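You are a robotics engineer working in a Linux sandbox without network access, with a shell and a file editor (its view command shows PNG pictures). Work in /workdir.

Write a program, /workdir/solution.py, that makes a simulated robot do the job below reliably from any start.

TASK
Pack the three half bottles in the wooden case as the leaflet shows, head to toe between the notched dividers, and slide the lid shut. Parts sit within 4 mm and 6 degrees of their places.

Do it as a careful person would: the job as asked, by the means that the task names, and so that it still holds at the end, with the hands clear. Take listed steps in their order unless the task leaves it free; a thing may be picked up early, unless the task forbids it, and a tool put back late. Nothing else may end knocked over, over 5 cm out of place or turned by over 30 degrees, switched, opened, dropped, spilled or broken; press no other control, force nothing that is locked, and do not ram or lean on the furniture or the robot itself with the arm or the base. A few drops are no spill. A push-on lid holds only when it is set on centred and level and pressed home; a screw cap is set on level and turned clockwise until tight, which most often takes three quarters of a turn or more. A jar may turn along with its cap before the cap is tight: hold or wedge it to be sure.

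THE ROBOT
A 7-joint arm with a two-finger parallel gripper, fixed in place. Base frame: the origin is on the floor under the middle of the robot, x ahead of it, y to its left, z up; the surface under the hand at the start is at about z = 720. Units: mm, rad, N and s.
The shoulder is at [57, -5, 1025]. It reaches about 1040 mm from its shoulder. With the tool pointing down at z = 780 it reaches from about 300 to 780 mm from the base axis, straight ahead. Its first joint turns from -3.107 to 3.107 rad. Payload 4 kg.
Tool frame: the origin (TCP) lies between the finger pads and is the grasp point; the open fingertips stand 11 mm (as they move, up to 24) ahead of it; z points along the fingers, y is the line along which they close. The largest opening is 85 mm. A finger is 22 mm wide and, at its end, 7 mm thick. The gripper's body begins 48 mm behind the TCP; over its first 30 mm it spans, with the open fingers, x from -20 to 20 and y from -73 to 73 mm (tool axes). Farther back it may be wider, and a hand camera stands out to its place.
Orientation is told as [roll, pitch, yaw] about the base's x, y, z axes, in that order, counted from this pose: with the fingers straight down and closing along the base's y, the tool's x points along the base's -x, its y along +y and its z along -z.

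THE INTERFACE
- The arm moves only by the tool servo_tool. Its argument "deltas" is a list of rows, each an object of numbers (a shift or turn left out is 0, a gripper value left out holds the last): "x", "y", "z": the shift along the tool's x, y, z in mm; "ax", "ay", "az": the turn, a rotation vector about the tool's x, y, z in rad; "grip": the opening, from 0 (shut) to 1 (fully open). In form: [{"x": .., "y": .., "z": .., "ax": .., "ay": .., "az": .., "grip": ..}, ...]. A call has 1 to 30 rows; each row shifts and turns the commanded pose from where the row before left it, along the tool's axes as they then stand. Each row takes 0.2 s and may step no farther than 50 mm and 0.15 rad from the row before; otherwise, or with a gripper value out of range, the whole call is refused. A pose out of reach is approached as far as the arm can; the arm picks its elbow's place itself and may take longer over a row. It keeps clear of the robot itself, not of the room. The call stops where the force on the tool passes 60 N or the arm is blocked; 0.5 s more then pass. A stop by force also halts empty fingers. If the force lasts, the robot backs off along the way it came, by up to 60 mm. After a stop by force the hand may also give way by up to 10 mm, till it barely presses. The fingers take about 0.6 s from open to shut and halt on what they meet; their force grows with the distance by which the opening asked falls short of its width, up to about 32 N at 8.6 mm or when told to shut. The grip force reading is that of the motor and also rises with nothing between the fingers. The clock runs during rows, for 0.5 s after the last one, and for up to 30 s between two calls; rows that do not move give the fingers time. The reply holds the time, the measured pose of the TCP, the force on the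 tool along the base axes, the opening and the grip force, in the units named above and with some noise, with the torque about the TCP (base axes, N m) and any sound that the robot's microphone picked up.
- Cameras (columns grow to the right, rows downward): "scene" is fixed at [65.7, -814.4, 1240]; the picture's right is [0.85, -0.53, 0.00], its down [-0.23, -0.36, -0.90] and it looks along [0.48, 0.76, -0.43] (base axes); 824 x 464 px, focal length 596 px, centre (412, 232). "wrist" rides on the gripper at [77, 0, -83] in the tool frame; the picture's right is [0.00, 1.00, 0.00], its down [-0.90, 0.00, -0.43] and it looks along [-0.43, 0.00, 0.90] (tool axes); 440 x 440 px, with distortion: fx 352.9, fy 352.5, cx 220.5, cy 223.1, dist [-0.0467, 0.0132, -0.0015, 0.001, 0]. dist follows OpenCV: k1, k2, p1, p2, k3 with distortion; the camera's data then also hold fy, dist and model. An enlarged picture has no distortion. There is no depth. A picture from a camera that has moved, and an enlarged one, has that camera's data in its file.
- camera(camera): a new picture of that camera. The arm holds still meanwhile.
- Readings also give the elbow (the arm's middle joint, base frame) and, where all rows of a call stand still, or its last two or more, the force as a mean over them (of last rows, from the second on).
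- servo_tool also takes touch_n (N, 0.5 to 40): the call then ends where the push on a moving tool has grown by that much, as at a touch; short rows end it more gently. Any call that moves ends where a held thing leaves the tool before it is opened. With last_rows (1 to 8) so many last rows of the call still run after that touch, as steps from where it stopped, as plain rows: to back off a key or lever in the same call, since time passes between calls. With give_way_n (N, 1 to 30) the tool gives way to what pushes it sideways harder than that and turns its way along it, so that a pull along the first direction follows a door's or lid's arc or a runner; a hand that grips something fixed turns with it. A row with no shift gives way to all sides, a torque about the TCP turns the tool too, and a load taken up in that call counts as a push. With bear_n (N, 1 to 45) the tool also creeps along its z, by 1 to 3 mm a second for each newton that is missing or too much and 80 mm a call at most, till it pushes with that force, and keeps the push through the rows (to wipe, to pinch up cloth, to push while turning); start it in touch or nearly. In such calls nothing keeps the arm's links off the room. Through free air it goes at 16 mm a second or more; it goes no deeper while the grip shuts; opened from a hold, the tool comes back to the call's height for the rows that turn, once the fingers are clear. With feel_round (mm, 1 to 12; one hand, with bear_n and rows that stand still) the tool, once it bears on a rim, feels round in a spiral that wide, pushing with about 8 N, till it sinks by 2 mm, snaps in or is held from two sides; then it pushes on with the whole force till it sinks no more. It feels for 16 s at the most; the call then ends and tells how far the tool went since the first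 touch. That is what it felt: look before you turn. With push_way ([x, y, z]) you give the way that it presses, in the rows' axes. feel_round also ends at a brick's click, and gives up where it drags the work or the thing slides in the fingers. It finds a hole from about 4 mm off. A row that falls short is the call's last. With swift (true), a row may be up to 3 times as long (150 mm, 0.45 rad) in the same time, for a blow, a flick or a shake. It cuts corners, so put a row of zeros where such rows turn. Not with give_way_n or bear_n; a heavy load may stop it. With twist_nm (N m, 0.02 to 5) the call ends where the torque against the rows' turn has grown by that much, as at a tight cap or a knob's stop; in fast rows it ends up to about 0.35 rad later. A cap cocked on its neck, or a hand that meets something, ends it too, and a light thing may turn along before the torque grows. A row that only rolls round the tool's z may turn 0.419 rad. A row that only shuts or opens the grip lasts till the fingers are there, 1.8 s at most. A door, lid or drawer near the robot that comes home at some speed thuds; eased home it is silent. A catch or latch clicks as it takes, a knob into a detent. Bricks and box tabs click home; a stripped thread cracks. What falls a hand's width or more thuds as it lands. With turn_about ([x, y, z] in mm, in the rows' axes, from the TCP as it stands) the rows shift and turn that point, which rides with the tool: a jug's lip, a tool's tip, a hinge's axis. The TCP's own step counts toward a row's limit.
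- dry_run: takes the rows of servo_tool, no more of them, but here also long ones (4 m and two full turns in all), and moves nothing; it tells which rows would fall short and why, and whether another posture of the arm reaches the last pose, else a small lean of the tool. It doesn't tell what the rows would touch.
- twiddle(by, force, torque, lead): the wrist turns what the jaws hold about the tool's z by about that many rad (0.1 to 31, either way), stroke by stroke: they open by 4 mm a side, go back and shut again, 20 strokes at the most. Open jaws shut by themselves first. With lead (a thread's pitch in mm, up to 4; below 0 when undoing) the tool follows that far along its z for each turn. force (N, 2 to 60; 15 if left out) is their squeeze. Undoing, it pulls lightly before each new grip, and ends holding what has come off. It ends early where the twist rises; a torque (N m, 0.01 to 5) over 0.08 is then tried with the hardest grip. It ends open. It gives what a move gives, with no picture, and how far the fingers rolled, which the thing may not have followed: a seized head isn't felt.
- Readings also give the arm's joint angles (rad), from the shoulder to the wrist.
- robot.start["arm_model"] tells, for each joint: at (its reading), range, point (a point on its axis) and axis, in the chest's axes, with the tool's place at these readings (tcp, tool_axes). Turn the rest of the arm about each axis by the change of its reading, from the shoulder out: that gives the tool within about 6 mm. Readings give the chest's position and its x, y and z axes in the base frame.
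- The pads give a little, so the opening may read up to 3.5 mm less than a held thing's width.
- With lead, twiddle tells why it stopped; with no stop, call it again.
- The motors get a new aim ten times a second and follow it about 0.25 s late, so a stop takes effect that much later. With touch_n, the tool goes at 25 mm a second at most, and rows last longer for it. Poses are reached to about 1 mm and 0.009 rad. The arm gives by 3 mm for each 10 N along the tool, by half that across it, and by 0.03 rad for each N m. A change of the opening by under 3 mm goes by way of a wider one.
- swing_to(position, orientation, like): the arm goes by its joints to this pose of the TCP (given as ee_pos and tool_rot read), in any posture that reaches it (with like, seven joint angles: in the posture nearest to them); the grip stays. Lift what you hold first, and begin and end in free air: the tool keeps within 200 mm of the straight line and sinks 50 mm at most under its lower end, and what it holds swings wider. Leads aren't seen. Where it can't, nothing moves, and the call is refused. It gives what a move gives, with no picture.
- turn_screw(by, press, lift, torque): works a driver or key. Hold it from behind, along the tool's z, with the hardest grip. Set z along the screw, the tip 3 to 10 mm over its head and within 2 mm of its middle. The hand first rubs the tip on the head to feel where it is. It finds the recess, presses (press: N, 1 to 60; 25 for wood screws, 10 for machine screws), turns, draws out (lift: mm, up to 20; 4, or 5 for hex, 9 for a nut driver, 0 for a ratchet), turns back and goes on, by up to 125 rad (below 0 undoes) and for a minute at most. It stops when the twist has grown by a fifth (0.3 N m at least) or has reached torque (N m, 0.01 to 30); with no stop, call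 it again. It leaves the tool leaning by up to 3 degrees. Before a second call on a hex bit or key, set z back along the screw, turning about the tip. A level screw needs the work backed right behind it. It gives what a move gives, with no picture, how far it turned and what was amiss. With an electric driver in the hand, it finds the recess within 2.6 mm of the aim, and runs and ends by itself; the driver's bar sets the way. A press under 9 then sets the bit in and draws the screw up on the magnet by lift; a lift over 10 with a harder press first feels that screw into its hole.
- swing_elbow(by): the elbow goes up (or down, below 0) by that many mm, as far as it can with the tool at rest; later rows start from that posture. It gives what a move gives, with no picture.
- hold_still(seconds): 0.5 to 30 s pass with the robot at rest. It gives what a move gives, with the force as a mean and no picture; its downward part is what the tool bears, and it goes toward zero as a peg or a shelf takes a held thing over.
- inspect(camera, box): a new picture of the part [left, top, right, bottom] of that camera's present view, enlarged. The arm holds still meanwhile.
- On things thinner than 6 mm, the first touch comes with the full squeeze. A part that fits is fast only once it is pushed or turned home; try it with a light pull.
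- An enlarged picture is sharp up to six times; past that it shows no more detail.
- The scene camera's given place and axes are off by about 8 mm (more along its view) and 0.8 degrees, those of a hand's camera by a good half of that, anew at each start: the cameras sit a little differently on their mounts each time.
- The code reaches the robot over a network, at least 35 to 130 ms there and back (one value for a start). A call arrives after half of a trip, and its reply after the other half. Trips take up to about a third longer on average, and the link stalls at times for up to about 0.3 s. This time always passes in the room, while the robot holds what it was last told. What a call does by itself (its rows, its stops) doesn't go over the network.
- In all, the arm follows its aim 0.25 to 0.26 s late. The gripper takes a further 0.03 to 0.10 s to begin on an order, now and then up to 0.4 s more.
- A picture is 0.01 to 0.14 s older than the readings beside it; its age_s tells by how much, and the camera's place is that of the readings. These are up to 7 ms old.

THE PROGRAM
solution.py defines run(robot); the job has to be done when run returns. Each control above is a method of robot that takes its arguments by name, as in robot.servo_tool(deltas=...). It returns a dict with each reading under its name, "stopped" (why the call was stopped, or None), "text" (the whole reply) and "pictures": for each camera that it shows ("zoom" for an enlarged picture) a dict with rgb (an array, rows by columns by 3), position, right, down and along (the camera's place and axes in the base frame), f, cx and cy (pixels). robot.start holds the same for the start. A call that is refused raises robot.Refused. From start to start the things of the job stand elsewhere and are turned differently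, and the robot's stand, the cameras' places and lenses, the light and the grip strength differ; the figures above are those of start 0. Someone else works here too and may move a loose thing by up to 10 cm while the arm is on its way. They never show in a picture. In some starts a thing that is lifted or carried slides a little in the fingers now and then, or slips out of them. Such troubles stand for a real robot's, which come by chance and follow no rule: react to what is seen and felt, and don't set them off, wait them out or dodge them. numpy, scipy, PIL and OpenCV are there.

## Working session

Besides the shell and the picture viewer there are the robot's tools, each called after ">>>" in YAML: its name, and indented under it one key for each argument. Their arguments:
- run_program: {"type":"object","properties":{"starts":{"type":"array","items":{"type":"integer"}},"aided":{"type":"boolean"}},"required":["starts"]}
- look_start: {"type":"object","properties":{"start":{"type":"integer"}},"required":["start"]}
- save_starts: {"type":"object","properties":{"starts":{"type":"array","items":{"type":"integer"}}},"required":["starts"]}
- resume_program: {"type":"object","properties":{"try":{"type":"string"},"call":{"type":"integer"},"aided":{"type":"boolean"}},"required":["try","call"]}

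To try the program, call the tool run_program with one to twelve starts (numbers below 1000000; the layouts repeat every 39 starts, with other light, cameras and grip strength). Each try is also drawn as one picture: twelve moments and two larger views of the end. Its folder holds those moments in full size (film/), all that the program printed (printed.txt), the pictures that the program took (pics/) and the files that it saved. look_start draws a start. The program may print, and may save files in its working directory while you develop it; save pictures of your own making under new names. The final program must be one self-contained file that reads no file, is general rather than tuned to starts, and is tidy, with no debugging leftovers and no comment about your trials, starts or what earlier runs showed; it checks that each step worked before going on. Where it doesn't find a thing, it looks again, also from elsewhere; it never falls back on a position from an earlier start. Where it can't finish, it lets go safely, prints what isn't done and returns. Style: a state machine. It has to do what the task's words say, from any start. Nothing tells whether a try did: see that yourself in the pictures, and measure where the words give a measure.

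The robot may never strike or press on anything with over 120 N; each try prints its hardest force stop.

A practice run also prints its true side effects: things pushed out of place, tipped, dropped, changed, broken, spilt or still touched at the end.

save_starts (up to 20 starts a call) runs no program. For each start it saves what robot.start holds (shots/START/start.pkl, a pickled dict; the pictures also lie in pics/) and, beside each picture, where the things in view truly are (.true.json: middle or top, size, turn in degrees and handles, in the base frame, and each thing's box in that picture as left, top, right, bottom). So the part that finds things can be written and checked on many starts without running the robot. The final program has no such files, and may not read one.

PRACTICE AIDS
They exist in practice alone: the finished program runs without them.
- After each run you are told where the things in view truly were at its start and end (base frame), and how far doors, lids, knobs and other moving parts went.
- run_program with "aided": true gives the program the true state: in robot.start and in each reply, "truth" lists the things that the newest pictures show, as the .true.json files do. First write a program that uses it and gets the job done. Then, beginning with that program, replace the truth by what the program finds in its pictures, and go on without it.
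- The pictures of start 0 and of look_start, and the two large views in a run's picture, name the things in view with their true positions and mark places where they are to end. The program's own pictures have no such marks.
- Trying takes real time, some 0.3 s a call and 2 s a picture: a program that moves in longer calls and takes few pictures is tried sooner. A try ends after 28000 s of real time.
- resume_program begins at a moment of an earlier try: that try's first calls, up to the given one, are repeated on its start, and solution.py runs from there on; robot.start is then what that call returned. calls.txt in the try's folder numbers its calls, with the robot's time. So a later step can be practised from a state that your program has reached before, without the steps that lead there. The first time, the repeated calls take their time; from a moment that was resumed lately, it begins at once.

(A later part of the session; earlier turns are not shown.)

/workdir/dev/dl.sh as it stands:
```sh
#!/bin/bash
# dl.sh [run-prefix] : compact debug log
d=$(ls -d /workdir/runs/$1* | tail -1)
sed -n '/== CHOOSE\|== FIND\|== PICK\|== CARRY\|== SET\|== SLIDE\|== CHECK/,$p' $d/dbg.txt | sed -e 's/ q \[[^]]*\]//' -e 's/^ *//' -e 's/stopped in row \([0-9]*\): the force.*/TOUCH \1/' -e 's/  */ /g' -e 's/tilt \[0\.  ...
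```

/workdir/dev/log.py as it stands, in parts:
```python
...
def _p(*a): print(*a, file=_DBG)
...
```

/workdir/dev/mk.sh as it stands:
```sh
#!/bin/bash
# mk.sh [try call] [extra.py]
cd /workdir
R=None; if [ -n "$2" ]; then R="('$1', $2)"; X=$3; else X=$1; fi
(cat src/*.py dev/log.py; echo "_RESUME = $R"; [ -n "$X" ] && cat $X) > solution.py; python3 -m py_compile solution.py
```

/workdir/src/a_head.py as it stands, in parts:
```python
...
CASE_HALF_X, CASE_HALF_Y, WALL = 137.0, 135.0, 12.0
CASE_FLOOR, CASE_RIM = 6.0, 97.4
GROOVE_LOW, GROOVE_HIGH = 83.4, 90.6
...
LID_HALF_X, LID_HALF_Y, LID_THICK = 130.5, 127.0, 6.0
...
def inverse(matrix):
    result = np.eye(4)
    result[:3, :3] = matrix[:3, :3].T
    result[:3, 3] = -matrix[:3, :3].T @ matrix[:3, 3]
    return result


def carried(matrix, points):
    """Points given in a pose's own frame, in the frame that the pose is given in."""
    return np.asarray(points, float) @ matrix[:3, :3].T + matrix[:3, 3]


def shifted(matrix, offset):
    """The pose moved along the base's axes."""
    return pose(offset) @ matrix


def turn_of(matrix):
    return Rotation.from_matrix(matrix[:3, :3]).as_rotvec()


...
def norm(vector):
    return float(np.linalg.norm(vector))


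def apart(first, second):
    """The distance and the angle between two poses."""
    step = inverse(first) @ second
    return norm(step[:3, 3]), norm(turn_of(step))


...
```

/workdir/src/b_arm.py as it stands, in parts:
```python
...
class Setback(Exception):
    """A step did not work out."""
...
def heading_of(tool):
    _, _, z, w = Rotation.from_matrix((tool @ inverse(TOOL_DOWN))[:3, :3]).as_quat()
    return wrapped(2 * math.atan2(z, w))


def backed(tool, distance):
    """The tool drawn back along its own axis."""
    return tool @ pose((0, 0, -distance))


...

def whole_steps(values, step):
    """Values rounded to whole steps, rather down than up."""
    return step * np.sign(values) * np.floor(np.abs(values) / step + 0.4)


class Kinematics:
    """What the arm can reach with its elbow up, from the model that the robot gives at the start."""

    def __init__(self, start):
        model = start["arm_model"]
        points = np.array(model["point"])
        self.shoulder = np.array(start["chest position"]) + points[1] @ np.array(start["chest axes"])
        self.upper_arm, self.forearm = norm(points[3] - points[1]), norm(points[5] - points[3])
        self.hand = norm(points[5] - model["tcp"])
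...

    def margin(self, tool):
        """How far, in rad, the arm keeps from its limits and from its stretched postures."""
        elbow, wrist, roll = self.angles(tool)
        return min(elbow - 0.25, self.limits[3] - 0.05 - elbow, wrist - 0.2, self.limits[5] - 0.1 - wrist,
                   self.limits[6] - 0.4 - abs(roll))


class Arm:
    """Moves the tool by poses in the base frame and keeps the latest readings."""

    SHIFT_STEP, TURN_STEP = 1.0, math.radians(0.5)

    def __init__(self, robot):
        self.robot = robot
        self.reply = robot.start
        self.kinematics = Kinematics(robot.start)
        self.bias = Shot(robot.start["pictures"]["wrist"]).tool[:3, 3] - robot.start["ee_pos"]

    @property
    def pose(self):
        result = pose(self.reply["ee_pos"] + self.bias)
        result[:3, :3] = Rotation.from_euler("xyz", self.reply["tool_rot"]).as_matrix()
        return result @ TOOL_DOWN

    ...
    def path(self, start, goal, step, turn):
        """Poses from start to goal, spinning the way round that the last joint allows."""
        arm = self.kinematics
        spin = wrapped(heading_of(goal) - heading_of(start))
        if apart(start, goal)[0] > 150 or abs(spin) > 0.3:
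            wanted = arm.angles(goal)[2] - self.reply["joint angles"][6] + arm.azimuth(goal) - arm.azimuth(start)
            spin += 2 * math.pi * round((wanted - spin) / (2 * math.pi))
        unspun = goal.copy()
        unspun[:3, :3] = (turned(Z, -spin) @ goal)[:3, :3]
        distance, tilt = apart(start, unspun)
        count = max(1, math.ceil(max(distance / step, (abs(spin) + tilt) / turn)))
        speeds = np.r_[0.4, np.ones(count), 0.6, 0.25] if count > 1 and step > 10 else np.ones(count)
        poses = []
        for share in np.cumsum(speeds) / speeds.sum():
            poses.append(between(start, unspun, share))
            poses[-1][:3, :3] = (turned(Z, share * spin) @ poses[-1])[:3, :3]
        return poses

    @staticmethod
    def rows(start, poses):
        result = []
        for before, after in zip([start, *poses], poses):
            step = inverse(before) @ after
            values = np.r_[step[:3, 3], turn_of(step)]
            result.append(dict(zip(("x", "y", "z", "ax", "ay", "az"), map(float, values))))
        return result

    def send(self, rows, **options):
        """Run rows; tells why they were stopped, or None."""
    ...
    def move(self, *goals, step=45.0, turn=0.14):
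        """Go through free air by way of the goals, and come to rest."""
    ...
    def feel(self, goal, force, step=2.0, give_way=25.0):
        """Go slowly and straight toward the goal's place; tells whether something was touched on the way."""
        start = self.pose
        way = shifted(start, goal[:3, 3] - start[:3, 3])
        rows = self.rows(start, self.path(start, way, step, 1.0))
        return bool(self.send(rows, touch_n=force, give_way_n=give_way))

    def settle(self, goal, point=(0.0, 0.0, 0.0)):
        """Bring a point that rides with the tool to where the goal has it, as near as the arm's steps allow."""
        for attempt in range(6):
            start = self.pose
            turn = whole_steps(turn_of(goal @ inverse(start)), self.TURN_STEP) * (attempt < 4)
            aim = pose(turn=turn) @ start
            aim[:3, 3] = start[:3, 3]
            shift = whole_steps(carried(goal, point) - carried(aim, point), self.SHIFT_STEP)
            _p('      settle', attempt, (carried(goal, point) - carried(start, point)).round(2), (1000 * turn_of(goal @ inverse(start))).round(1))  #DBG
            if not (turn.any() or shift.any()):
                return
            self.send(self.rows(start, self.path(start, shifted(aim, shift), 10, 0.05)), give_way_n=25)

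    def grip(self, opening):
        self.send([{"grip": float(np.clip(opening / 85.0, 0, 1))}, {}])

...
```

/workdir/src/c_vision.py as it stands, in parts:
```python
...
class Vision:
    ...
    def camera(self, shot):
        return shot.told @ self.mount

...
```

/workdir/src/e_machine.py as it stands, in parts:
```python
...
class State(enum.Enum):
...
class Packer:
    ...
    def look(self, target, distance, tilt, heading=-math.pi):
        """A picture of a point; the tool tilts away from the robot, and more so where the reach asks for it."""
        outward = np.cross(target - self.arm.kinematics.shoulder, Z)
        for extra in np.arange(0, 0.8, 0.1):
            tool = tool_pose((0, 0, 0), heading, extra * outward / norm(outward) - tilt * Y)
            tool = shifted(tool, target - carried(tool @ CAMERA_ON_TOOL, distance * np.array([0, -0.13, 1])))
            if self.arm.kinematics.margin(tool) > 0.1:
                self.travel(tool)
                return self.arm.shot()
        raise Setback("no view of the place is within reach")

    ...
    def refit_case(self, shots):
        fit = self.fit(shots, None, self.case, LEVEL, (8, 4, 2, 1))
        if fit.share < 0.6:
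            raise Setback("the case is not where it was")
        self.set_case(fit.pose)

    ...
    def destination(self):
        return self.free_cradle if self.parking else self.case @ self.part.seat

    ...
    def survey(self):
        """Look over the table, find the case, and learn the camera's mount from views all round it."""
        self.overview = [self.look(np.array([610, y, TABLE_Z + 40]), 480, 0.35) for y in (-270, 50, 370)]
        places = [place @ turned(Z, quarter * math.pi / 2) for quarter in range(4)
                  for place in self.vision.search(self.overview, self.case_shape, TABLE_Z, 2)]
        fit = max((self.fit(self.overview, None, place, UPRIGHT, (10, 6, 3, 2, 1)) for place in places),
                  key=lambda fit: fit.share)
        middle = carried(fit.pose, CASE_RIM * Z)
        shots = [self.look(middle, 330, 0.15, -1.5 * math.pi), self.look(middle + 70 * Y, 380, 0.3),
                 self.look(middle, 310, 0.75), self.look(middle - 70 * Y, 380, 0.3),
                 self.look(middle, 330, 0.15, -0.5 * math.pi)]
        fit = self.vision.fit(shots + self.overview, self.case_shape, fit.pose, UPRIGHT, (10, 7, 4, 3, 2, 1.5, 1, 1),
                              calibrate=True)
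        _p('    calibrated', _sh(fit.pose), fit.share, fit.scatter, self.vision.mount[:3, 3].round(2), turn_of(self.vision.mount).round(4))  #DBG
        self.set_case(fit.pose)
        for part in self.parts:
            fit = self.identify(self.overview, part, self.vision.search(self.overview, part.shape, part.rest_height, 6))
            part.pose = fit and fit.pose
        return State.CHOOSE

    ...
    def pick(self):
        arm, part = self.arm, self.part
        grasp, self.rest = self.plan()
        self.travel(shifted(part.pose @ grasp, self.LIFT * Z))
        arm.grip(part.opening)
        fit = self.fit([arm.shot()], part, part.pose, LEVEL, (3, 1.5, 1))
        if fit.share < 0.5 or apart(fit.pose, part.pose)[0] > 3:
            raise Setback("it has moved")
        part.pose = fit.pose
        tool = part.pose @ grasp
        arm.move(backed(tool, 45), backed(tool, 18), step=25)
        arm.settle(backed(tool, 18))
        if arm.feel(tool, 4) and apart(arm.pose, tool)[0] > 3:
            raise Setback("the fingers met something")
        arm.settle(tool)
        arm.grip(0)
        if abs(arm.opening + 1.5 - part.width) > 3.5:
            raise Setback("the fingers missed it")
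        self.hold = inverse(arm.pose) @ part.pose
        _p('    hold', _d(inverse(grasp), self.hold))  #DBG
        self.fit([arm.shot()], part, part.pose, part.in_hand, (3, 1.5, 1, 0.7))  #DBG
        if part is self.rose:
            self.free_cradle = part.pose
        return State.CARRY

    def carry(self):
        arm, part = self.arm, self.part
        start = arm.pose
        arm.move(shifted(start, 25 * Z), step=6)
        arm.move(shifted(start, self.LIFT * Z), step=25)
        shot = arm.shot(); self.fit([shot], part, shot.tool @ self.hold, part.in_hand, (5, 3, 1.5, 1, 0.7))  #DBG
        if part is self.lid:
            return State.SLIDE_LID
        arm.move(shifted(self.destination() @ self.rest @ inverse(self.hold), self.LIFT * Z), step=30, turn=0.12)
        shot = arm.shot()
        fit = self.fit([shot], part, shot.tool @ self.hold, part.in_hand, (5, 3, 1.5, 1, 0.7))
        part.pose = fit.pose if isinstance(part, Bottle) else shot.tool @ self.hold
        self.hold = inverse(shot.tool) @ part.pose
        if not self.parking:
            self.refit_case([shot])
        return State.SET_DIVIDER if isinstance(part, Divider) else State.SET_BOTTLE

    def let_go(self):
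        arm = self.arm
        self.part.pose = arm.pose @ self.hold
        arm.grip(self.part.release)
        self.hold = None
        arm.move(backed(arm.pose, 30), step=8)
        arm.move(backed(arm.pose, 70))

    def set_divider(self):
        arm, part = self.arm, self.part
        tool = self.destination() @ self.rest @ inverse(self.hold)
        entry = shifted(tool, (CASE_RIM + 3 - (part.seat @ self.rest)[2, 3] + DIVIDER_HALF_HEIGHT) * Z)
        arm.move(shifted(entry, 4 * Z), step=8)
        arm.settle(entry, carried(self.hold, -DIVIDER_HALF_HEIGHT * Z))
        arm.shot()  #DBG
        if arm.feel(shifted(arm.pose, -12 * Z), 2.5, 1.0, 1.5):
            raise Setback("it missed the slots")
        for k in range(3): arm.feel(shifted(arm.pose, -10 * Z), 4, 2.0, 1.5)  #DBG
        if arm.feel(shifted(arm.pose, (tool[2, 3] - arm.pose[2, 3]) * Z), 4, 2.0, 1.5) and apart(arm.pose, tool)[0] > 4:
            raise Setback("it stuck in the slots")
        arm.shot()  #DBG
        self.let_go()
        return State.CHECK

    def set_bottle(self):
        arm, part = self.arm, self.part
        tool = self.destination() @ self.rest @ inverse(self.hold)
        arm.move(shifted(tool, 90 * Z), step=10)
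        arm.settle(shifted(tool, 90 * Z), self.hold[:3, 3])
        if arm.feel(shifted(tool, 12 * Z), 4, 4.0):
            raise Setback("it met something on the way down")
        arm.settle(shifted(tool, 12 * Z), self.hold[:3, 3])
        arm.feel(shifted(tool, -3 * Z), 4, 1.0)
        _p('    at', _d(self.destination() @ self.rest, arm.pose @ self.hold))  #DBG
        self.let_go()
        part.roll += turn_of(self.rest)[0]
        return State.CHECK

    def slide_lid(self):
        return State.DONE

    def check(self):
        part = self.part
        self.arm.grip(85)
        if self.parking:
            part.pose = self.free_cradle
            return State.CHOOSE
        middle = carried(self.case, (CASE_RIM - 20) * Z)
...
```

```bash
cd /workdir; dev/dl.sh | head -150
```

```text
== PICK lower dark divider call 18 t 70.6 real 45 cpu 1
plan 2.65 [23.5 -0. 29.5] z [-0. 0.25 -0.97] [ 0.25 -0.01 -0.97]
send 19 t 75.3 [460.2 424.1 884.6] [0.0, 0.253, -1.574] F [0.3, 0.3, -0.4] T [-0.02, 0.01, 0.04] w 85.1 0.1 
send 20 t 76.8 [460.4 424.3 884.5] [0.0, 0.253, -1.574] F [1.1, 0.0, -0.1] T [0.0, 0.0, 0.04] w 23.6 0.0 
fit lower dark divider [459.9 401.3 745. ] yaw 89.98 share 0.95/140 sc 0.35 d [0.4 0.2 0. ] [ 0. 0. -0.1]
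send 22 t 80.2 [459.2 419.8 790.5] [-0.002, 0.251, -1.567] F [0.2, 0.1, 0.2] T [0.03, 0.02, 0.0] w 23.6 0.0 
settle 0 [0.69 0.52 1.4 ] [-1. -1.9 -4.6]
send 23 t 80.9 [460.2 419.5 791.8] [-0.002, 0.251, -1.567] F [-0.1, 0.6, -0.8] T [0.0, -0.03, -0.04] w 23.6 0.0 
settle 1 [-0.31 0.82 0.1 ] [-1. -1.9 -4.6]
send 24 t 81.7 [459.7 421.2 791.8] [-0.004, 0.251, -1.567] F [-0.2, 0.1, 0.1] T [-0.01, -0.01, 0.01] w 23.6 0.0 
settle 2 [ 0.19 -0.88 0.1 ] [-1. -3.9 -5.1]
send 25 t 82.5 [460.4 419.5 791.8] [-0.002, 0.251, -1.567] F [-0.3, 0.1, 0.0] T [-0.01, -0.01, -0.01] w 23.6 0.1 
settle 3 [-0.51 0.82 0.1 ] [-1. -1.9 -4.6]
send 26 t 83.2 [459.9 421.2 792. ] [-0.004, 0.251, -1.567] F [-0.5, -0.3, -0.3] T [0.0, 0.0, 0.0] w 23.6 0.1 
settle 4 [-0.01 -0.88 -0.1 ] [-1. -3.9 -5.1]
send 27 t 84.0 [460.5 419.9 792. ] [-0.002, 0.251, -1.567] F [0.2, 0.7, 0.4] T [-0.02, -0.01, 0.01] w 23.6 0.0 
settle 5 [-0.61 0.42 -0.1 ] [-1. -1.9 -4.6]
send 28 t 84.8 [459.6 420.2 791.7] [-0.002, 0.251, -1.567] F [-0.1, 0.1, 0.1] T [0.02, 0.01, 0.0] w 23.6 0.1 
send 29 t 87.1 [458.9 424.1 774. ] [-0.002, 0.251, -1.567] F [0.0, -0.8, -0.3] T [0.0, -0.02, 0.0] w 23.6 0.0 
settle 0 [0.99 0.68 0.46] [-1. -1.9 -4.6]
send 30 t 87.9 [459.5 425.5 774.1] [-0.002, 0.251, -1.567] F [-0.2, 0.4, 0.7] T [0.0, 0.03, 0.01] w 23.6 0.0 
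settle 1 [ 0.39 -0.72 0.36] [-1. -1.9 -4.6]
send 31 t 88.7 [460.3 424. 774. ] [-0.002, 0.251, -1.567] F [1.2, 0.8, -0.5] T [0.04, -0.02, -0.02] w 23.6 0.1 
settle 2 [-0.41 0.78 0.46] [-1. -1.9 -4.6]
send 32 t 89.4 [459.7 426. 774.4] [-0.004, 0.251, -1.567] F [-0.4, -0.3, 0.1] T [-0.01, -0.03, 0.01] w 23.6 0.0 
settle 3 [ 0.19 -1.22 0.06] [-1. -3.9 -5.1]
send 33 t 90.2 [460.2 424.6 774.4] [-0.002, 0.251, -1.567] F [0.2, -0.3, 0.8] T [0.03, 0.0, -0.05] w 23.6 0.0 
settle 4 [-0.31 0.18 0.06] [-1. -1.9 -4.6]
send 34 t 91.4 [460.2 424.6 774.5] [-0.002, 0.251, -1.567] F [0.6, 0.3, 0.5] T [0.01, -0.02, 0.0] w 8.2 21.5 
hold [ 0.1 0.4 -0. ] [-0.1 0.1 -0.3]
fit lower dark divider [459.9 401.1 744.8] yaw 90.01 tilt [1.1 0. ] share 0.95/42 sc 0.41 d [-0.2 0. -0.2] [ 0. -1.1 0. ]
== CARRY lower dark divider call 35 t 91.4 real 65 cpu 2
send 36 t 93.5 [460.5 422.7 799. ] [-0.002, 0.251, -1.567] F [-0.2, 0.0, -0.4] T [0.03, -0.02, 0.0] w 8.2 21.4 
send 37 t 95.8 [460.3 426.2 885.3] [-0.002, 0.251, -1.567] F [0.4, -1.0, -0.9] T [0.03, -0.02, -0.01] w 8.2 21.6 
fit lower dark divider [460.6 402.4 856.4] yaw 90.51 tilt [0.3 0. ] share 0.95/42 sc 0.38 d [-0.2 -0.5 0.8] [ 0. -0.3 0.5]
send 39 t 100.3 [622.3 181. 897.3] [0.0, 0.251, 3.114] F [-0.2, -1.5, -0.7] T [-0.03, 0.02, 0.0] w 8.2 21.6 
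fit lower dark divider [599.1 181.9 870.2] yaw -1.76 tilt [-2.8 -0.1] share 0.90/42 sc 0.61 d [-0. 0.1 2.7] [-0. 2.8 0.1]
fit case [596.8 102.4 719.8] yaw -91.83 share 0.98/106 sc 0.10 d [0.1 0.2 0. ] [ 0. 0. -0.]
== SET_DIVIDER lower dark divider call 40 t 100.3 real 78 cpu 2
send 41 t 102.3 [622. 182. 872.] [0.0, 0.251, 3.114] F [-0.5, 0.3, 0.1] T [0.01, 0.03, 0.0] w 8.2 21.5 
settle 0 [ 0.64 -0.63 -3.34] [ 1.9 -0.1 0.3]
send 42 t 103.0 [623.1 180.6 868.6] [0.0, 0.249, 3.114] F [-0.3, -0.4, -1.3] T [-0.03, 0.01, -0.04] w 8.2 21.9 
settle 1 [-0.36 0.77 0.01] [ 1.9 -2.1 0.3]
send 43 t 103.8 [622.3 181.9 868.7] [0.0, 0.251, 3.114] F [0.2, 0.7, 0.7] T [0.0, -0.01, 0.01] w 8.2 21.8 
settle 2 [ 0.34 -0.53 -0.04] [ 1.9 -0.1 0.3]
send 45 t 107.0 [622.9 181.9 856.5] [0.0, 0.251, 3.114] F [-0.4, 0.4, 0.2] T [-0.03, -0.04, 0.0] w 8.2 21.6 
send 46 t 108.8 [622.9 181.8 846.1] [0.0, 0.249, 3.114] F [-0.4, 0.7, 0.3] T [0.01, -0.03, -0.03] w 8.2 21.4 
send 47 t 110.6 [623.6 181.8 836.9] [0.0, 0.249, 3.114] F [1.3, -0.4, -0.6] T [0.02, 0.0, -0.03] w 8.2 22.0 
send 48 t 112.4 [623.6 181.9 827.1] [0.0, 0.251, 3.114] F [-0.4, -1.1, -0.4] T [-0.01, -0.04, -0.03] w 8.2 21.4 
send 49 t 117.1 [623.2 182.1 785.5] [0.002, 0.249, 3.114] F [-0.5, -0.3, 0.0] T [-0.03, 0.04, -0.05] w 8.2 21.0 
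send 51 t 118.4 [623.3 182.1 785.5] [0.0, 0.251, 3.114] F [0.4, -0.4, -1.2] T [-0.01, 0.0, -0.03] w 13.3 0.0 
send 52 t 120.1 [615.4 183.7 815.1] [0.0, 0.251, 3.114] F [-0.1, 0.4, -0.1] T [-0.01, 0.01, 0.0] w 13.3 0.1 
send 53 t 122.1 [599.5 182.3 882.1] [0.0, 0.251, 3.114] F [-0.6, -0.4, -0.1] T [-0.01, -0.02, -0.01] w 13.3 0.0 
== CHECK lower dark divider call 53 t 122.1 real 105 cpu 2
send 54 t 123.7 [599.5 182.2 881.9] [0.0, 0.251, 3.114] F [-0.2, -0.8, -0.7] T [-0.02, 0.0, 0.0] w 85.2 0.0 
send 55 t 126.0 [ 540.5 100.5 1014.4] [0.0, 0.351, 3.14] F [0.9, 1.7, -0.5] T [0.03, -0.02, 0.03] w 85.2 0.1 
fit case [597. 104.3 719.8] yaw -91.71 share 0.90/353 sc 0.14 d [-1.9 0.1 0. ] [0. 0. 0.1]
fit lower dark divider [600.7 184.1 743.3] yaw -2.00 tilt [1.3 0. ] share 0.84/140 sc 0.32 d [ 1.3 -0.1 -1.4] [ 0. -1.3 -0.3]
== FIND lower pale divider call 56 t 126.0 real 110 cpu 2
send 57 t 129.2 [ 478.4 -196.4 949.8] [-0.005, 0.0, 3.14] F [-0.8, 0.2, 0.7] T [-0.01, 0.01, -0.02] w 85.2 0.1 
fit lower pale divider [ 459.7 -199.2 745. ] yaw 89.99 share 0.97/144 sc 0.29 d [-0.2 0.2 0. ] [0. 0. 0.1]
== PICK lower pale divider call 58 t 129.2 real 113 cpu 2
plan 0.39 [38.5 -0. 29.5] z [ 0. 0.25 -0.97] [ 0.25 -0.01 -0.97]
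send 59 t 133.7 [ 457.8 -160.5 884.3] [-0.005, 0.253, -1.573] F [1.2, 0.0, -0.2] T [0.0, 0.0, 0.01] w 85.2 0.0 
send 60 t 135.1 [ 458.2 -160.8 884.4] [-0.003, 0.253, -1.573] F [0.5, -0.2, 0.2] T [0.01, 0.0, 0.02] w 24.4 0.0 
fit lower pale divider [ 460. -198.7 745. ] yaw 90.03 share 0.87/133 sc 0.37 d [ 0.5 -0.3 0. ] [0. 0. 0.]
send 62 t 138.4 [ 459.6 -165.7 790.6] [0.0, 0.242, -1.571] F [-0.3, -1.2, -0.1] T [0.01, -0.04, 0.01] w 24.4 0.0 
settle 0 [0.36 1.11 1.3 ] [8. 0. 0.8]
send 63 t 139.1 [ 460.1 -165. 791.7] [0.003, 0.251, -1.562] F [0.4, 0.2, -0.4] T [-0.02, 0.04, 0.0] w 24.8 0.1 
settle 1 [-0.14 0.41 0.2 ] [-1. 2.9 -7.5]
send 64 t 139.9 [ 460.1 -165.1 791.8] [0.004, 0.252, -1.571] F [-0.2, -0.4, 0.1] T [0.03, 0.01, -0.02] w 24.8 0.1 
settle 2 [-0.14 0.51 0.1 ] [-2. 3.9 1.7]
send 65 t 142.5 [ 459.7 -160.7 773.9] [0.004, 0.252, -1.571] F [0.3, -0.4, -0.1] T [-0.03, 0.01, -0.06] w 24.4 0.0 
settle 0 [0.26 0.56 0.56] [-2. 3.9 1.7]
send 66 t 143.7 [ 459.8 -160.7 773.9] [0.004, 0.252, -1.571] F [-1.1, 0.7, -0.2] T [0.01, -0.01, -0.04] w 8.0 21.4 
hold [ 0.5 -0.1 0.6] [0.2 0.1 0.1]
fit lower pale divider [ 460. -198.8 746.1] yaw 90.01 tilt [0.3 0. ] share 0.96/47 sc 0.30 d [-0.1 0. 1.1] [ 0. -0.3 -0. ]
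== CARRY lower pale divider call 67 t 143.7 real 126 cpu 3
send 68 t 145.7 [ 460. -160.9 798.6] [0.004, 0.252, -1.571] F [-0.6, 0.5, 0.0] T [0.01, -0.01, 0.01] w 8.0 22.0 
send 69 t 148.1 [ 460. -161.7 883.7] [0.004, 0.252, -1.571] F [1.0, 0.6, -0.6] T [-0.01, -0.01, 0.04] w 8.0 21.9 
fit lower pale divider [ 460.1 -199.7 856. ] yaw 89.95 tilt [0.4 0.1] share 0.96/47 sc 0.54 d [0. 0.3 1.2] [ 0. -0.4 -0.2]
send 71 t 152.6 [631.4 24.3 883.3] [-0.002, 0.251, 3.108] F [-0.3, 0.2, -1.6] T [0.0, -0.02, -0.01] w 8.0 21.7 
fit lower pale divider [593.5 25.7 854.2] yaw -1.81 tilt [0.8 0.4] share 0.86/50 sc 0.84 d [ 0.2 0.4 -0.3] [ 0. -0.9 -0.1]
fit case [596.8 104.3 719.8] yaw -91.75 share 0.97/101 sc 0.15 d [-0. -0.3 0. ] [ 0. 0. -0.]
== SET_DIVIDER lower pale divider call 72 t 152.6 real 138 cpu 3
send 73 t 154.2 [632.5 23.3 872.5] [0.007, 0.25, 3.112] F [-0.4, -0.6, 0.1] T [-0.02, -0.01, 0.0] w 8.0 22.1 
settle 0 [-0.18 0.27 -4.52] [ 2.8 -2.1 -1. ]
send 74 t 154.9 [632.8 23.2 868.2] [0.007, 0.25, 3.112] F [-0.3, -0.4, -1.0] T [0.0, -0.02, -0.01] w 8.0 21.9 
settle 1 [-0.48 0.37 -0.22] [ 2.8 -2.1 -1. ]
send 76 t 158.0 [632.8 23. 855.8] [0.007, 0.25, 3.112] F [-0.2, 1.3, 0.4] T [0.05, -0.01, -0.01] w 8.0 22.0 
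send 77 t 159.7 [633.1 23. 846.8] [0.007, 0.25, 3.112] F [-0.3, 0.2, 0.0] T [0.04, -0.02, -0.01] w 8.0 22.0 
send 78 t 161.5 [633.6 22.9 836.1] [0.007, 0.25, 3.112] F [-0.1, 0.6, 0.3] T [-0.01, -0.02, -0.02] w 8.0 22.0 
send 79 t 163.3 [633.7 23. 826.7] [0.007, 0.25, 3.112] F [0.4, -0.2, -0.2] T [0.02, -0.03, -0.04] w 8.0 22.1 
send 80 t 169.3 [633.5 22.6 773.9] [0.007, 0.252, 3.112] F [-0.2, 0.2, 0.3] T [0.02, -0.07, 0.0] w 8.0 21.8 
send 82 t 170.5 [633.1 22.2 773.9] [0.007, 0.252, 3.112] F [-0.1, 0.6, 0.2] T [-0.02, -0.02, -0.01] w 13.4 0.0 
send 83 t 172.3 [625.8 22.9 803.9] [0.007, 0.252, 3.112] F [-0.5, 0.1, 0.5] T [-0.02, 0.06, 0.03] w 13.4 0.0 
send 84 t 174.2 [607.9 23.8 870.4] [0.007, 0.252, 3.112] F [-0.4, -0.6, 0.3] T [-0.01, 0.0, -0.01] w 13.4 0.0 
== CHECK lower pale divider call 84 t 174.2 real 163 cpu 3
send 85 t 175.8 [607.9 23.9 870.3] [0.007, 0.252, 3.112] F [0.5, 0.1, -0.3] T [0.02, -0.01, 0.01] w 85.0 0.1 
send 86 t 178.2 [ 543.8 104. 1015.7] [0.0, 0.345, 3.135] F [0.3, -0.3, -0.6] T [-0.03, 0.0, 0.02] w 85.0 0.0 
fit case [596.8 103.7 719.8] yaw -91.79 share 0.90/354 sc 0.16 d [0.7 0. 0. ] [ 0. 0. -0.]
fit lower pale divider [595.2 23. 744. ] yaw -1.85 tilt [-0.3 -0. ] share 0.90/144 sc 0.28 d [ 0.9 -0.6 -0.7] [ 0. 0.3 -0.1]
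== FIND rose bottle call 87 t 178.2 real 167 cpu 3
send 88 t 181.3 [517.6 400.6 958.3] [0.0, 0.407, -3.14] F [-0.5, -0.7, -0.2] T [0.03, 0.0, -0.03] w 85.0 0.0 
fit rose bottle [586. 400.4 763. ] yaw -89.73 share 0.89/160 sc 0.43 d [-0.2 -0.2 0. ] [0. 0. 0.2]
== PICK rose bottle call 89 t 181.3 real 171 cpu 3
plan 0.3 [-20.8 -3.1 7.8] z [ 0.37 -0.1 -0.92] [ 0.37 -0.11 -0.92]
send 90 t 186.4 [585. 420.9 879.1] [0.379, -0.091, -1.606] F [0.9, 1.0, 1.1] T [0.0, 0.0, 0.0] w 85.0 0.0 
send 91 t 187.6 [585. 420.9 879.1] [0.379, -0.091, -1.606] F [-0.4, -0.2, -0.7] T [0.03, -0.03, -0.01] w 69.1 0.0 
fit rose bottle [586.4 399.5 763. ] yaw -89.80 share 0.71/153 sc 0.49 d [0.9 0.4 0. ] [ 0. 0. -0.1]
send 93 t 191.0 [577.6 422.5 789.8] [0.379, -0.09, -1.597] F [0.5, -0.4, -0.8] T [-0.01, 0.02, -0.02] w 69.1 0.0 
settle 0 [-1.07 -0.35 -2.35] [-2.9 -2.6 -7.2]
send 94 t 191.8 [576.7 423.1 788. ] [0.379, -0.091, -1.605] F [0.2, 0.4, -0.2] T [0.04, 0.0, -0.01] w 69.1 0.1 
settle 1 [-0.17 -0.95 -0.55] [-1.9 -2.7 0.8]
send 95 t 192.5 [576.3 421.8 787.7] [0.379, -0.091, -1.605] F [-0.2, -0.6, 0.2] T [0.06, 0.06, -0.05] w 69.1 0.0 
settle 2 [ 0.23 0.35 -0.25] [-1.9 -2.7 0.8]
send 96 t 195.2 [583.3 420.5 771.3] [0.379, -0.091, -1.605] F [-0.8, 0.1, 0.2] T [-0.02, 0.0, 0.01] w 69.1 0.1 
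settle 0 [-0.12 -0.13 -0.48] [-1.9 -2.7 0.8]
send 97 t 196.3 [582.8 420.6 771.2] [0.379, -0.091, -1.607] F [-2.3, -0.5, 0.6] T [0.0, 0.0, -0.04] w 60.1 21.6 
hold [ 0.2 0.5 -0.3] [ 0.2 -0.1 0.2]
fit rose bottle [586.4 398.8 762.5] yaw -89.96 tilt [-0.1 -0. ] share 0.99/70 sc 0.69 d [ 0.7 -0. -0.5] [ 0. 0.1 -0.2]
== CARRY rose bottle call 98 t 196.3 real 185 cpu 4
send 99 t 198.4 [583.5 419.9 795.2] [0.377, -0.093, -1.607] F [0.0, -0.2, -6.3] T [-0.06, 0.0, 0.03] w 60.1 22.0 
send 100 t 200.8 [581.3 421. 880.8] [0.377, -0.093, -1.607] F [-0.1, -0.1, -6.7] T [-0.05, -0.03, 0.01] w 60.1 21.6 
fit rose bottle [585. 399.5 872.6] yaw -89.93 tilt [-0. -0.1] share 1.00/71 sc 0.74 d [ 0.4 -0.1 -0.3] [ 0. 0.1 -0.2]
send 102 t 204.8 [668.5 122.5 883.8] [0.386, -0.094, -1.645] F [1.2, -1.0, -6.4] T [-0.03, -0.03, 0.02] w 60.1 22.0 
fit rose bottle [671.8 100.4 875.3] yaw -91.96 tilt [0.2 0.3] share 0.96/76 sc 0.82 d [ 0.6 0.2 -0.5] [-0. -0.1 -0.1]
fit case [596.8 103.7 719.8] yaw -91.79 share 0.00/8 sc inf d [0. 0. 0.] [0. 0. 0.]
== RECOVER rose bottle call 103 t 204.8 real 199 cpu 4
```

```bash
cd /workdir; python3 - <<'E'
s=open('/workdir/src/b_arm.py').read()
i=s.index('    def settle('); j=s.index('    def grip(')
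s=s[:i]+'''    def settle(self, goal, point=(0.0, 0.0, 0.0), slack=0.6):
        """Bring a point that rides with the tool to where the goal has it, as near as the arm's steps allow."""
        for attempt in range(6):
            start = self.pose
            turn = whole_steps(turn_of(goal @ inverse(start)) / self.TURN_STEP, slack + 0.15 * attempt)
            aim = pose(turn=self.TURN_STEP * turn) @ start
            aim[:3, 3] = start[:3, 3]
            shift = whole_steps(carried(goal, point) - carried(aim, point), slack + 0.12 * attempt)
            _p('      settle', attempt, (carried(goal, point) - carried(start, point)).round(1), (1000 * turn_of(goal @ inverse(start))).round(0))  #DBG
            if not (turn.any() or shift.any()):
                return
            self.send(self.rows(start, self.path(start, shifted(aim, shift), 10, 0.05)), give_way_n=25)

'''+s[j:]
s=s.replace("    SHIFT_STEP, TURN_STEP = 1.0, math.radians(0.5)\n","    TURN_STEP = math.radians(0.5)\n")
i=s.index('def whole_steps'); j=s.index('class Kinematics')
s=s[:i]+'''def whole_steps(values, least):
    """Values rounded to whole numbers; those under the least count as none."""
    return np.where(np.abs(values) < least, 0.0, np.round(values))


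'''+s[j:]
open('/workdir/src/b_arm.py','w').write(s)
s=open('/workdir/src/e_machine.py').read()
s=s.replace("arm.settle(backed(tool, 18))","arm.settle(backed(tool, 18), slack=0.9)").replace("        arm.settle(tool)\n","        arm.settle(tool, slack=1.2)\n")
s=s.replace('''        if part is self.lid:
            return State.SLIDE_LID
        arm.move(shifted(self.destination() @ self.rest @ inverse(self.hold), self.LIFT * Z), step=30, turn=0.12)
        shot = arm.shot()
''','''        if part is self.lid:
            return State.SLIDE_LID
        put = self.destination() @ self.rest @ inverse(self.hold)
        if isinstance(part, Bottle) and not self.parking:
            shot = self.look(carried(self.case, CASE_RIM * Z), 290, 0.0, heading_of(put))
            part.pose = shot.tool @ self.hold
            self.refit_case([shot])
        arm.move(shifted(self.destination() @ self.rest @ inverse(self.hold), self.LIFT * Z), step=30, turn=0.12)
        shot = arm.shot()
''')
s=s.replace('''        if not self.parking:
            self.refit_case([shot])
        return State.SET_D''','''        if isinstance(part, Divider):
            self.refit_case([shot])
        return State.SET_D''')
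s=s.replace('''        for k in range(3): arm.feel(shifted(arm.pose, -10 * Z), 4, 2.0, 1.5)  #DBG
''','')
s=s.replace('''        arm.move(backed(arm.pose, 30), step=8)
''','''        arm.feel(backed(arm.pose, 25), 15, 5.0)
''')
s=s.replace("arm.settle(shifted(tool, 90 * Z), self.hold[:3, 3])","arm.settle(shifted(tool, 90 * Z), self.hold[:3, 3], 0.9)")
s=s.replace('''    def slide_lid(self):
        return State.DONE
''','''    def slide_lid(self):
        arm = self.arm
        mouth = pose((CASE_HALF_X + 8 + LID_HALF_X, 0, GROOVE_LOW + 1.6))
        entry = self.case @ mouth @ inverse(self.hold)
        arm.move(shifted(entry, 45 * Z), shifted(entry, 5 * Z), step=20, turn=0.1)
        arm.settle(entry, carried(self.hold, -LID_HALF_X * X))
        arm.robot.camera(camera="scene")
        return State.DONE
''')
open('/workdir/src/e_machine.py','w').write(s)
E
dev/mk.sh 012_start15 98
```

```text
(no output)
```

>>> resume_program:
  try: "012_start15"
  call: 98
  aided: true

```text
start 15: the program ran to its end; ended at 195 s after 2 calls; force stops 0; side effects: case rose is still touched; picture: runs/013_start15/film.png
truly, at the start (base frame, mm): wooden case middle [597.0, 101.0, 769.0], turned -92.0 degrees; wide notched divider middle [460.0, 400.0, 745.0], turned -90.0 degrees; wide notched divider middle [500.0, 400.0, 745.0], turned -90.0 degrees; narrow notched divider middle [460.0, -200.0, 745.0], turned -90.0 degrees; narrow notched divider middle [500.0, -200.0, 745.0], turned -90.0 degrees; red wine half bottle middle [734.0, 400.0, 763.0], turned 180.0 degrees; white wine half bottle middle [660.0, 400.0, 763.0], turned 0.0 degrees; rose wine half bottle middle [586.0, 400.0, 763.0], turned 180.0 degrees; sliding lid middle [667.0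, -214.0, 757.0], turned -90.0 degrees
truly, at the end (base frame, mm): wooden case middle [596.0, 102.0, 769.0], turned -92.0 degrees; wide notched divider middle [599.0, 182.0, 745.0], turned 178.0 degrees; wide notched divider middle [500.0, 400.0, 745.0], turned -90.0 degrees; narrow notched divider middle [593.0, 22.0, 770.0], turned 178.0 degrees; narrow notched divider middle [500.0, -200.0, 745.0], turned -90.0 degrees; red wine half bottle middle [734.0, 400.0, 763.0], turned 180.0 degrees; white wine half bottle middle [660.0, 400.0, 763.0], turned 0.0 degrees; rose wine half bottle middle [586.0, 403.0, 763.0], turned -180.0 degrees; sliding lid middle [667.0, -214.0, 757.0], turned -90.0 degrees; leaflet middle [936.0, 244.0, 853.0], turned -91.0 degrees
carry, rose bottle: the arm fell short: stopped in row 4: the held thing left the tool; the commanded pose is now the measured one
```

```bash
cd /workdir; dev/dl.sh | grep -v "^settle" | sed -e 's/ t [0-9.]* / /' | head -130
```

```text
== CARRY rose bottle call 98 real 111 cpu 1
send 99 [573.7 423.1 817. ] [0.34, -0.097, -1.588] F [0.2, -0.7, 2.1] T [0.0, 0.04, -0.03] w 0.1 18.4 stopped in row 4: the held thing left the tool; the commande
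== RECOVER rose bottle call 99 real 112 cpu 1
```

```bash
cd /workdir
python3 - <<'E'
s=open('/workdir/src/e_machine.py').read()
i=s.index("        if arm.feel(shifted(arm.pose, (tool[2, 3] - arm.pose[2, 3]) * Z), 4, 2.0, 1.5)"); j=s.index("        arm.shot()  #DBG\n        self.let_go()")
s=s[:i]+'''        near = (tool @ self.hold)[:3, 0] * np.sign(self.hold[0, 0])
        for depth in (16, 45, entry[2, 3] - tool[2, 3]):
            if arm.feel(shifted(entry, 0.9 * near - depth * Z), 4, 2.0, 1.5) and apart(arm.pose, tool)[0] > 4:
                raise Setback("it stuck in the slots")
'''+s[j:]
open('/workdir/src/e_machine.py','w').write(s)
E
dev/mk.sh
```

```text
(no output)
```

>>> run_program:
  starts: [15,2,12,26]
  aided: true

```text
start 15: the program ran to its end; ended at 251 s after 121 calls; force stops 0; side effects: case white is still touched; picture: runs/014_start15/film.png
truly, at the start (base frame, mm): wooden case middle [597.0, 101.0, 769.0], turned -92.0 degrees; wide notched divider middle [460.0, 400.0, 745.0], turned -90.0 degrees; wide notched divider middle [500.0, 400.0, 745.0], turned -90.0 degrees; narrow notched divider middle [460.0, -200.0, 745.0], turned -90.0 degrees; narrow notched divider middle [500.0, -200.0, 745.0], turned -90.0 degrees; red wine half bottle middle [734.0, 400.0, 763.0], turned 180.0 degrees; white wine half bottle middle [660.0, 400.0, 763.0], turned 0.0 degrees; rose wine half bottle middle [586.0, 400.0, 763.0], turned 180.0 degrees; sliding lid middle [667.0, -214.0, 757.0], turned -90.0 degrees
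truly, at the end (base frame, mm): wooden case middle [597.0, 102.0, 769.0], turned -92.0 degrees; wide notched divider middle [599.0, 182.0, 745.0], turned 178.0 degrees; wide notched divider middle [500.0, 400.0, 745.0], turned -90.0 degrees; narrow notched divider middle [500.0, -200.0, 745.0], turned -90.0 degrees; red wine half bottle middle [734.0, 400.0, 763.0], turned 180.0 degrees; white wine half bottle middle [642.0, 391.0, 875.0], turned -90.0 degrees; rose wine half bottle middle [670.0, 102.0, 763.0], turned 178.0 degrees; sliding lid middle [667.0, -214.0, 757.0], turned -90.0 degrees; leaflet middle [936.0, 244.0, 853.0], turned -91.0 degrees
carry, white bottle: the arm fell short: out of reach

start 2: the program ran to its end; ended at 31 s after 11 calls; force stops 0; side effects: none; picture: runs/014_start2/film.png
truly, at the start (base frame, mm): wooden case middle [685.0, 51.0, 769.0], turned -95.0 degrees; wide notched divider middle [510.0, 350.0, 745.0], turned -90.0 degrees; wide notched divider middle [550.0, 350.0, 745.0], turned -90.0 degrees; narrow notched divider middle [510.0, -250.0, 745.0], turned -90.0 degrees; narrow notched divider middle [550.0, -250.0, 745.0], turned -90.0 degrees; red wine half bottle middle [784.0, 350.0, 763.0], turned 180.0 degrees; white wine half bottle middle [710.0, 350.0, 763.0], turned 0.0 degrees; rose wine half bottle middle [636.0, 350.0, 763.0], turned 180.0 degrees; sliding lid middle [717.0, -264.0, 757.0], turned -90.0 degrees
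truly, at the end (base frame, mm): wooden case middle [685.0, 51.0, 769.0], turned -95.0 degrees; wide notched divider middle [510.0, 350.0, 745.0], turned -90.0 degrees; wide notched divider middle [550.0, 350.0, 745.0], turned -90.0 degrees; narrow notched divider middle [510.0, -250.0, 745.0], turned -90.0 degrees; narrow notched divider middle [550.0, -250.0, 745.0], turned -90.0 degrees; red wine half bottle middle [784.0, 350.0, 763.0], turned 180.0 degrees; white wine half bottle middle [710.0, 350.0, 763.0], turned 0.0 degrees; rose wine half bottle middle [636.0, 350.0, 763.0], turned 180.0 degrees; sliding lid middle [717.0, -264.0, 757.0], turned -90.0 degrees; leaflet middle [983.0, 147.0, 853.0], turned -92.0 degrees
survey, case: no view of the place is within reach

start 12: the program ran to its end; ended at 31 s after 11 calls; force stops 0; side effects: none; picture: runs/014_start12/film.png
truly, at the start (base frame, mm): wooden case middle [517.0, 62.0, 769.0], turned -90.0 degrees; wide notched divider middle [360.0, 350.0, 745.0], turned -90.0 degrees; wide notched divider middle [400.0, 350.0, 745.0], turned -90.0 degrees; narrow notched divider middle [360.0, -250.0, 745.0], turned -90.0 degrees; narrow notched divider middle [400.0, -250.0, 745.0], turned -90.0 degrees; red wine half bottle middle [634.0, 350.0, 763.0], turned 180.0 degrees; white wine half bottle middle [560.0, 350.0, 763.0], turned 0.0 degrees; rose wine half bottle middle [486.0, 350.0, 763.0], turned 180.0 degrees; sliding lid middle [567.0, -264.0, 757.0], turned -90.0 degrees
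truly, at the end (base frame, mm): wooden case middle [517.0, 62.0, 769.0], turned -90.0 degrees; wide notched divider middle [360.0, 350.0, 745.0], turned -90.0 degrees; wide notched divider middle [400.0, 350.0, 745.0], turned -90.0 degrees; narrow notched divider middle [360.0, -250.0, 745.0], turned -90.0 degrees; narrow notched divider middle [400.0, -250.0, 745.0], turned -90.0 degrees; red wine half bottle middle [634.0, 350.0, 763.0], turned 180.0 degrees; white wine half bottle middle [560.0, 350.0, 763.0], turned 0.0 degrees; rose wine half bottle middle [486.0, 350.0, 763.0], turned 180.0 degrees; sliding lid middle [567.0, -264.0, 757.0], turned -90.0 degrees
survey, case: no view of the place is within reach

start 26: the program ran to its end; ended at 31 s after 11 calls; force stops 0; side effects: none; picture: runs/014_start26/film.png
truly, at the start (base frame, mm): wooden case middle [544.0, 108.0, 769.0], turned 87.0 degrees; wide notched divider middle [410.0, 400.0, 745.0], turned -90.0 degrees; wide notched divider middle [450.0, 400.0, 745.0], turned -90.0 degrees; narrow notched divider middle [410.0, -200.0, 745.0], turned -90.0 degrees; narrow notched divider middle [450.0, -200.0, 745.0], turned -90.0 degrees; red wine half bottle middle [684.0, 400.0, 763.0], turned 180.0 degrees; white wine half bottle middle [610.0, 400.0, 763.0], turned 0.0 degrees; rose wine half bottle middle [536.0, 400.0, 763.0], turned 180.0 degrees; sliding lid middle [617.0, -214.0, 757.0], turned -90.0 degrees
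truly, at the end (base frame, mm): wooden case middle [544.0, 108.0, 769.0], turned 87.0 degrees; wide notched divider middle [410.0, 400.0, 745.0], turned -90.0 degrees; wide notched divider middle [450.0, 400.0, 745.0], turned -90.0 degrees; narrow notched divider middle [410.0, -200.0, 745.0], turned -90.0 degrees; narrow notched divider middle [450.0, -200.0, 745.0], turned -90.0 degrees; red wine half bottle middle [684.0, 400.0, 763.0], turned 180.0 degrees; white wine half bottle middle [610.0, 400.0, 763.0], turned 0.0 degrees; rose wine half bottle middle [536.0, 400.0, 763.0], turned 180.0 degrees; sliding lid middle [617.0, -214.0, 757.0], turned -90.0 degrees
survey, case: no view of the place is within reach
```

```bash
cd /workdir; ls -d runs/* | tail -4; for d in $(ls -d runs/* | tail -4); do grep "^==" $d/dbg.txt | tail -2; done
```

```text
runs/014_start12
runs/014_start15
runs/014_start2
runs/014_start26
== SURVEY  call 0 t 0.0 real 0 cpu 1
== RECOVER  call 10 t 30.6 real 40 cpu 9
== CARRY white bottle call 115 t 240.4 real 279 cpu 40
== RECOVER white bottle call 120 t 250.7 real 291 cpu 40
== SURVEY  call 0 t 0.0 real 0 cpu 1
== RECOVER  call 10 t 30.6 real 41 cpu 9
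== SURVEY  call 0 t 0.0 real 0 cpu 1
== RECOVER  call 10 t 30.4 real 39 cpu 9
```

```bash
cd /workdir; dev/dl.sh 014_start15 | grep -v "^settle" | sed -e 's/ t [0-9.]* / /' | sed -n '/== CARRY rose/,$p'; python3 - <<'E'
s=open('/workdir/src/b_arm.py').read()
s=s.replace('''    def margin(self, tool):''','''    def drawn_in(self, tool):
        """The pose, moved toward the robot by as much as it lies out of reach."""
        reach = self.reach(tool)
        outward = norm(reach[:2])
        excess = outward - math.sqrt((self.upper_arm + self.forearm - 5) ** 2 - reach[2] ** 2)
        return shifted(tool, -max(0, excess) / outward * reach * (1, 1, 0))

    def margin(self, tool):''')
s=s.replace('''        return poses

    @staticmethod''','''        return [*map(arm.drawn_in, poses[:-1]), poses[-1]]

    @staticmethod''')
open('/workdir/src/b_arm.py','w').write(s)
s=open('/workdir/src/e_machine.py').read()
s=s.replace("for extra in np.arange(0, 0.8, 0.1):","for extra in sorted(np.arange(-6, 16) * 0.05, key=abs):").replace("310, 0.75)","310, 0.7)")
open('/workdir/src/e_machine.py','w').write(s)
E
dev/mk.sh
```

```text
== CARRY rose bottle call 88 real 222 cpu 39
send 89 [583.7 420.1 796.2] [0.381, -0.096, -1.604] F [-1.0, 0.4, -7.2] T [-0.05, -0.02, 0.0] w 59.9 22.1 
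send 90 [583.2 420.2 881.1] [0.381, -0.091, -1.604] F [-0.1, -0.4, -6.2] T [-0.02, 0.03, 0.01] w 59.9 22.1 
fit rose bottle [586.7 399. 872.6] yaw -89.83 tilt [-0.3 -0. ] share 0.97/70 sc 0.79 d [ 0.1 0.1 -0.1] [-0. 0.1 -0. ]
send 92 [ 595.8 115. 1011.4] [0.005, 0.005, -1.62] F [0.2, -0.2, -6.6] T [-0.09, 0.0, -0.02] w 59.9 21.6 
fit case [596.8 103.2 720.1] yaw -91.81 share 0.88/105 sc 0.23 d [-0.1 -0.2 0. ] [0. 0. 0.]
send 94 [666.9 122.4 880.6] [0.377, -0.098, -1.639] F [-1.2, 0.2, -6.9] T [-0.03, 0.03, -0.01] w 59.9 21.4 
fit rose bottle [671.3 100.2 871.7] yaw -91.08 tilt [ 0.1 -0.3] share 0.92/71 sc 0.67 d [ 0.5 1.7 -0.7] [-0. 0. 0.8]
== SET_BOTTLE rose bottle call 95 real 238 cpu 39
send 96 [666.4 122.8 862.2] [0.377, -0.098, -1.648] F [-0.1, 0.2, -6.2] T [-0.1, 0.04, -0.02] w 59.9 21.6 
send 97 [666.3 123.3 784.7] [0.377, -0.098, -1.648] F [0.0, 0.1, -6.7] T [-0.01, 0.05, 0.0] w 59.9 21.9 
send 98 [666.7 122.1 784.7] [0.377, -0.098, -1.648] F [0.0, 0.6, -6.5] T [-0.04, 0.0, -0.02] w 59.9 21.2 
send 99 [667.5 122.5 771.3] [0.38, -0.098, -1.644] F [1.2, 0.3, -4.7] T [0.0, 0.02, 0.08] w 59.9 21.4 TOUCH 16
at [ 0.1 0.9 -0.9] [-0.1 -0.2 0.4]
send 100 [667.5 122.5 771.4] [0.38, -0.096, -1.644] F [-0.4, 0.2, 0.1] T [0.01, 0.02, 0.0] w 65.5 0.0 
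send 101 [658.1 125.3 794.7] [0.38, -0.096, -1.644] F [0.8, 0.1, -0.9] T [-0.01, 0.02, -0.06] w 65.5 0.0 
send 102 [632.9 132.2 858.1] [0.38, -0.096, -1.644] F [0.3, -1.1, 0.2] T [-0.02, -0.02, -0.02] w 65.5 0.0 
== CHECK rose bottle call 102 real 256 cpu 39
send 103 [632.9 132.2 858. ] [0.38, -0.096, -1.644] F [-0.2, -0.7, 0.3] T [0.01, 0.0, 0.01] w 85.3 0.0 
send 104 [ 541.9 105.9 1015.9] [-0.004, 0.351, 3.14] F [-0.6, 0.2, -0.9] T [-0.01, 0.02, -0.01] w 85.3 0.0 
fit case [596.7 103.4 720.1] yaw -91.84 share 0.90/353 sc 0.14 d [-0.2 -0.1 0. ] [ 0. 0. -0.]
fit rose bottle [670.2 102. 762.6] yaw -92.00 tilt [ 1.2 -0. ] share 0.78/160 sc 0.32 d [-1. -0.5 -0.9] [-0. -1.2 -0.2]
== FIND white bottle call 105 real 262 cpu 40
send 106 [595.7 400.6 957.2] [0.005, 0.4, -3.138] F [-0.1, -0.5, -0.1] T [0.01, 0.0, 0.01] w 85.3 0.2 
fit white bottle [660.3 401.4 763. ] yaw 89.97 share 0.83/160 sc 0.36 d [-0.1 0.5 0. ] [ 0. 0. -0.]
== PICK white bottle call 107 real 265 cpu 40
plan 0.38 [-20. 3.1 7.9] z [ 0.37 -0. -0.93] [ 0. 0. -1.]
send 108 [658.6 380.6 880.4] [0.38, 0.002, -1.578] F [-1.5, -0.5, 0.8] T [-0.01, -0.01, -0.02] w 85.3 0.1 
send 109 [658.7 380.6 880.4] [0.38, 0.002, -1.578] F [-0.4, 0.0, -0.2] T [0.0, 0.03, 0.01] w 69.4 0.0 
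fit white bottle [660.2 401.4 763. ] yaw 90.14 share 0.78/105 sc 0.56 d [-0. 0.1 0. ] [0. 0. 0.2]
send 111 [651.5 380.7 788.3] [0.381, 0.002, -1.562] F [0.8, -0.5, 0.2] T [0.01, 0.02, 0.01] w 69.4 0.0 
send 112 [650.5 380.8 788.2] [0.381, 0.002, -1.562] F [-0.1, -0.6, -0.2] T [-0.01, 0.04, 0.01] w 69.4 0.2 
send 113 [657.4 381.9 770.3] [0.381, 0.002, -1.562] F [-0.4, -0.1, 0.3] T [-0.04, 0.03, -0.02] w 69.4 0.1 
send 114 [657. 381.9 770.4] [0.379, 0.002, -1.562] F [0.1, -0.5, -1.2] T [0.02, -0.03, 0.01] w 59.8 21.6 
hold [-0.5 -0.2 0.4] [-0.1 0.1 -0.4]
fit white bottle [660.3 399.9 763.1] yaw 89.96 tilt [-0.5 -0. ] share 0.97/63 sc 0.71 d [-1.5 -0. 0.1] [ 0. 0.5 -0.2]
== CARRY white bottle call 115 real 279 cpu 40
send 116 [657.9 382.3 793.5] [0.382, -0.002, -1.564] F [0.8, 0.1, -6.9] T [0.06, 0.04, 0.01] w 59.8 21.6 
send 117 [655.3 381. 881.1] [0.38, 0.0, -1.564] F [0.7, 0.0, -6.8] T [0.05, 0.03, 0.01] w 59.8 21.5 
fit white bottle [658.5 399. 873.8] yaw 89.98 tilt [-0.4 -0. ] share 0.87/69 sc 0.78 d [-1.1 0.2 0. ] [ 0. 0.3 -0.1]
send 119 [625.1 398.1 880.7] [0.211, 0.009, -2.96] F [0.2, 0.8, -6.6] T [0.04, -0.03, 0.06] w 59.8 21.5 
send 120 [622.5 393.7 881.7] [0.181, 0.038, -3.142] F [0.1, -0.5, -6.4] T [0.01, -0.04, 0.01] w 59.8 21.5 
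== RECOVER white bottle call 120 real 291 cpu 40
```

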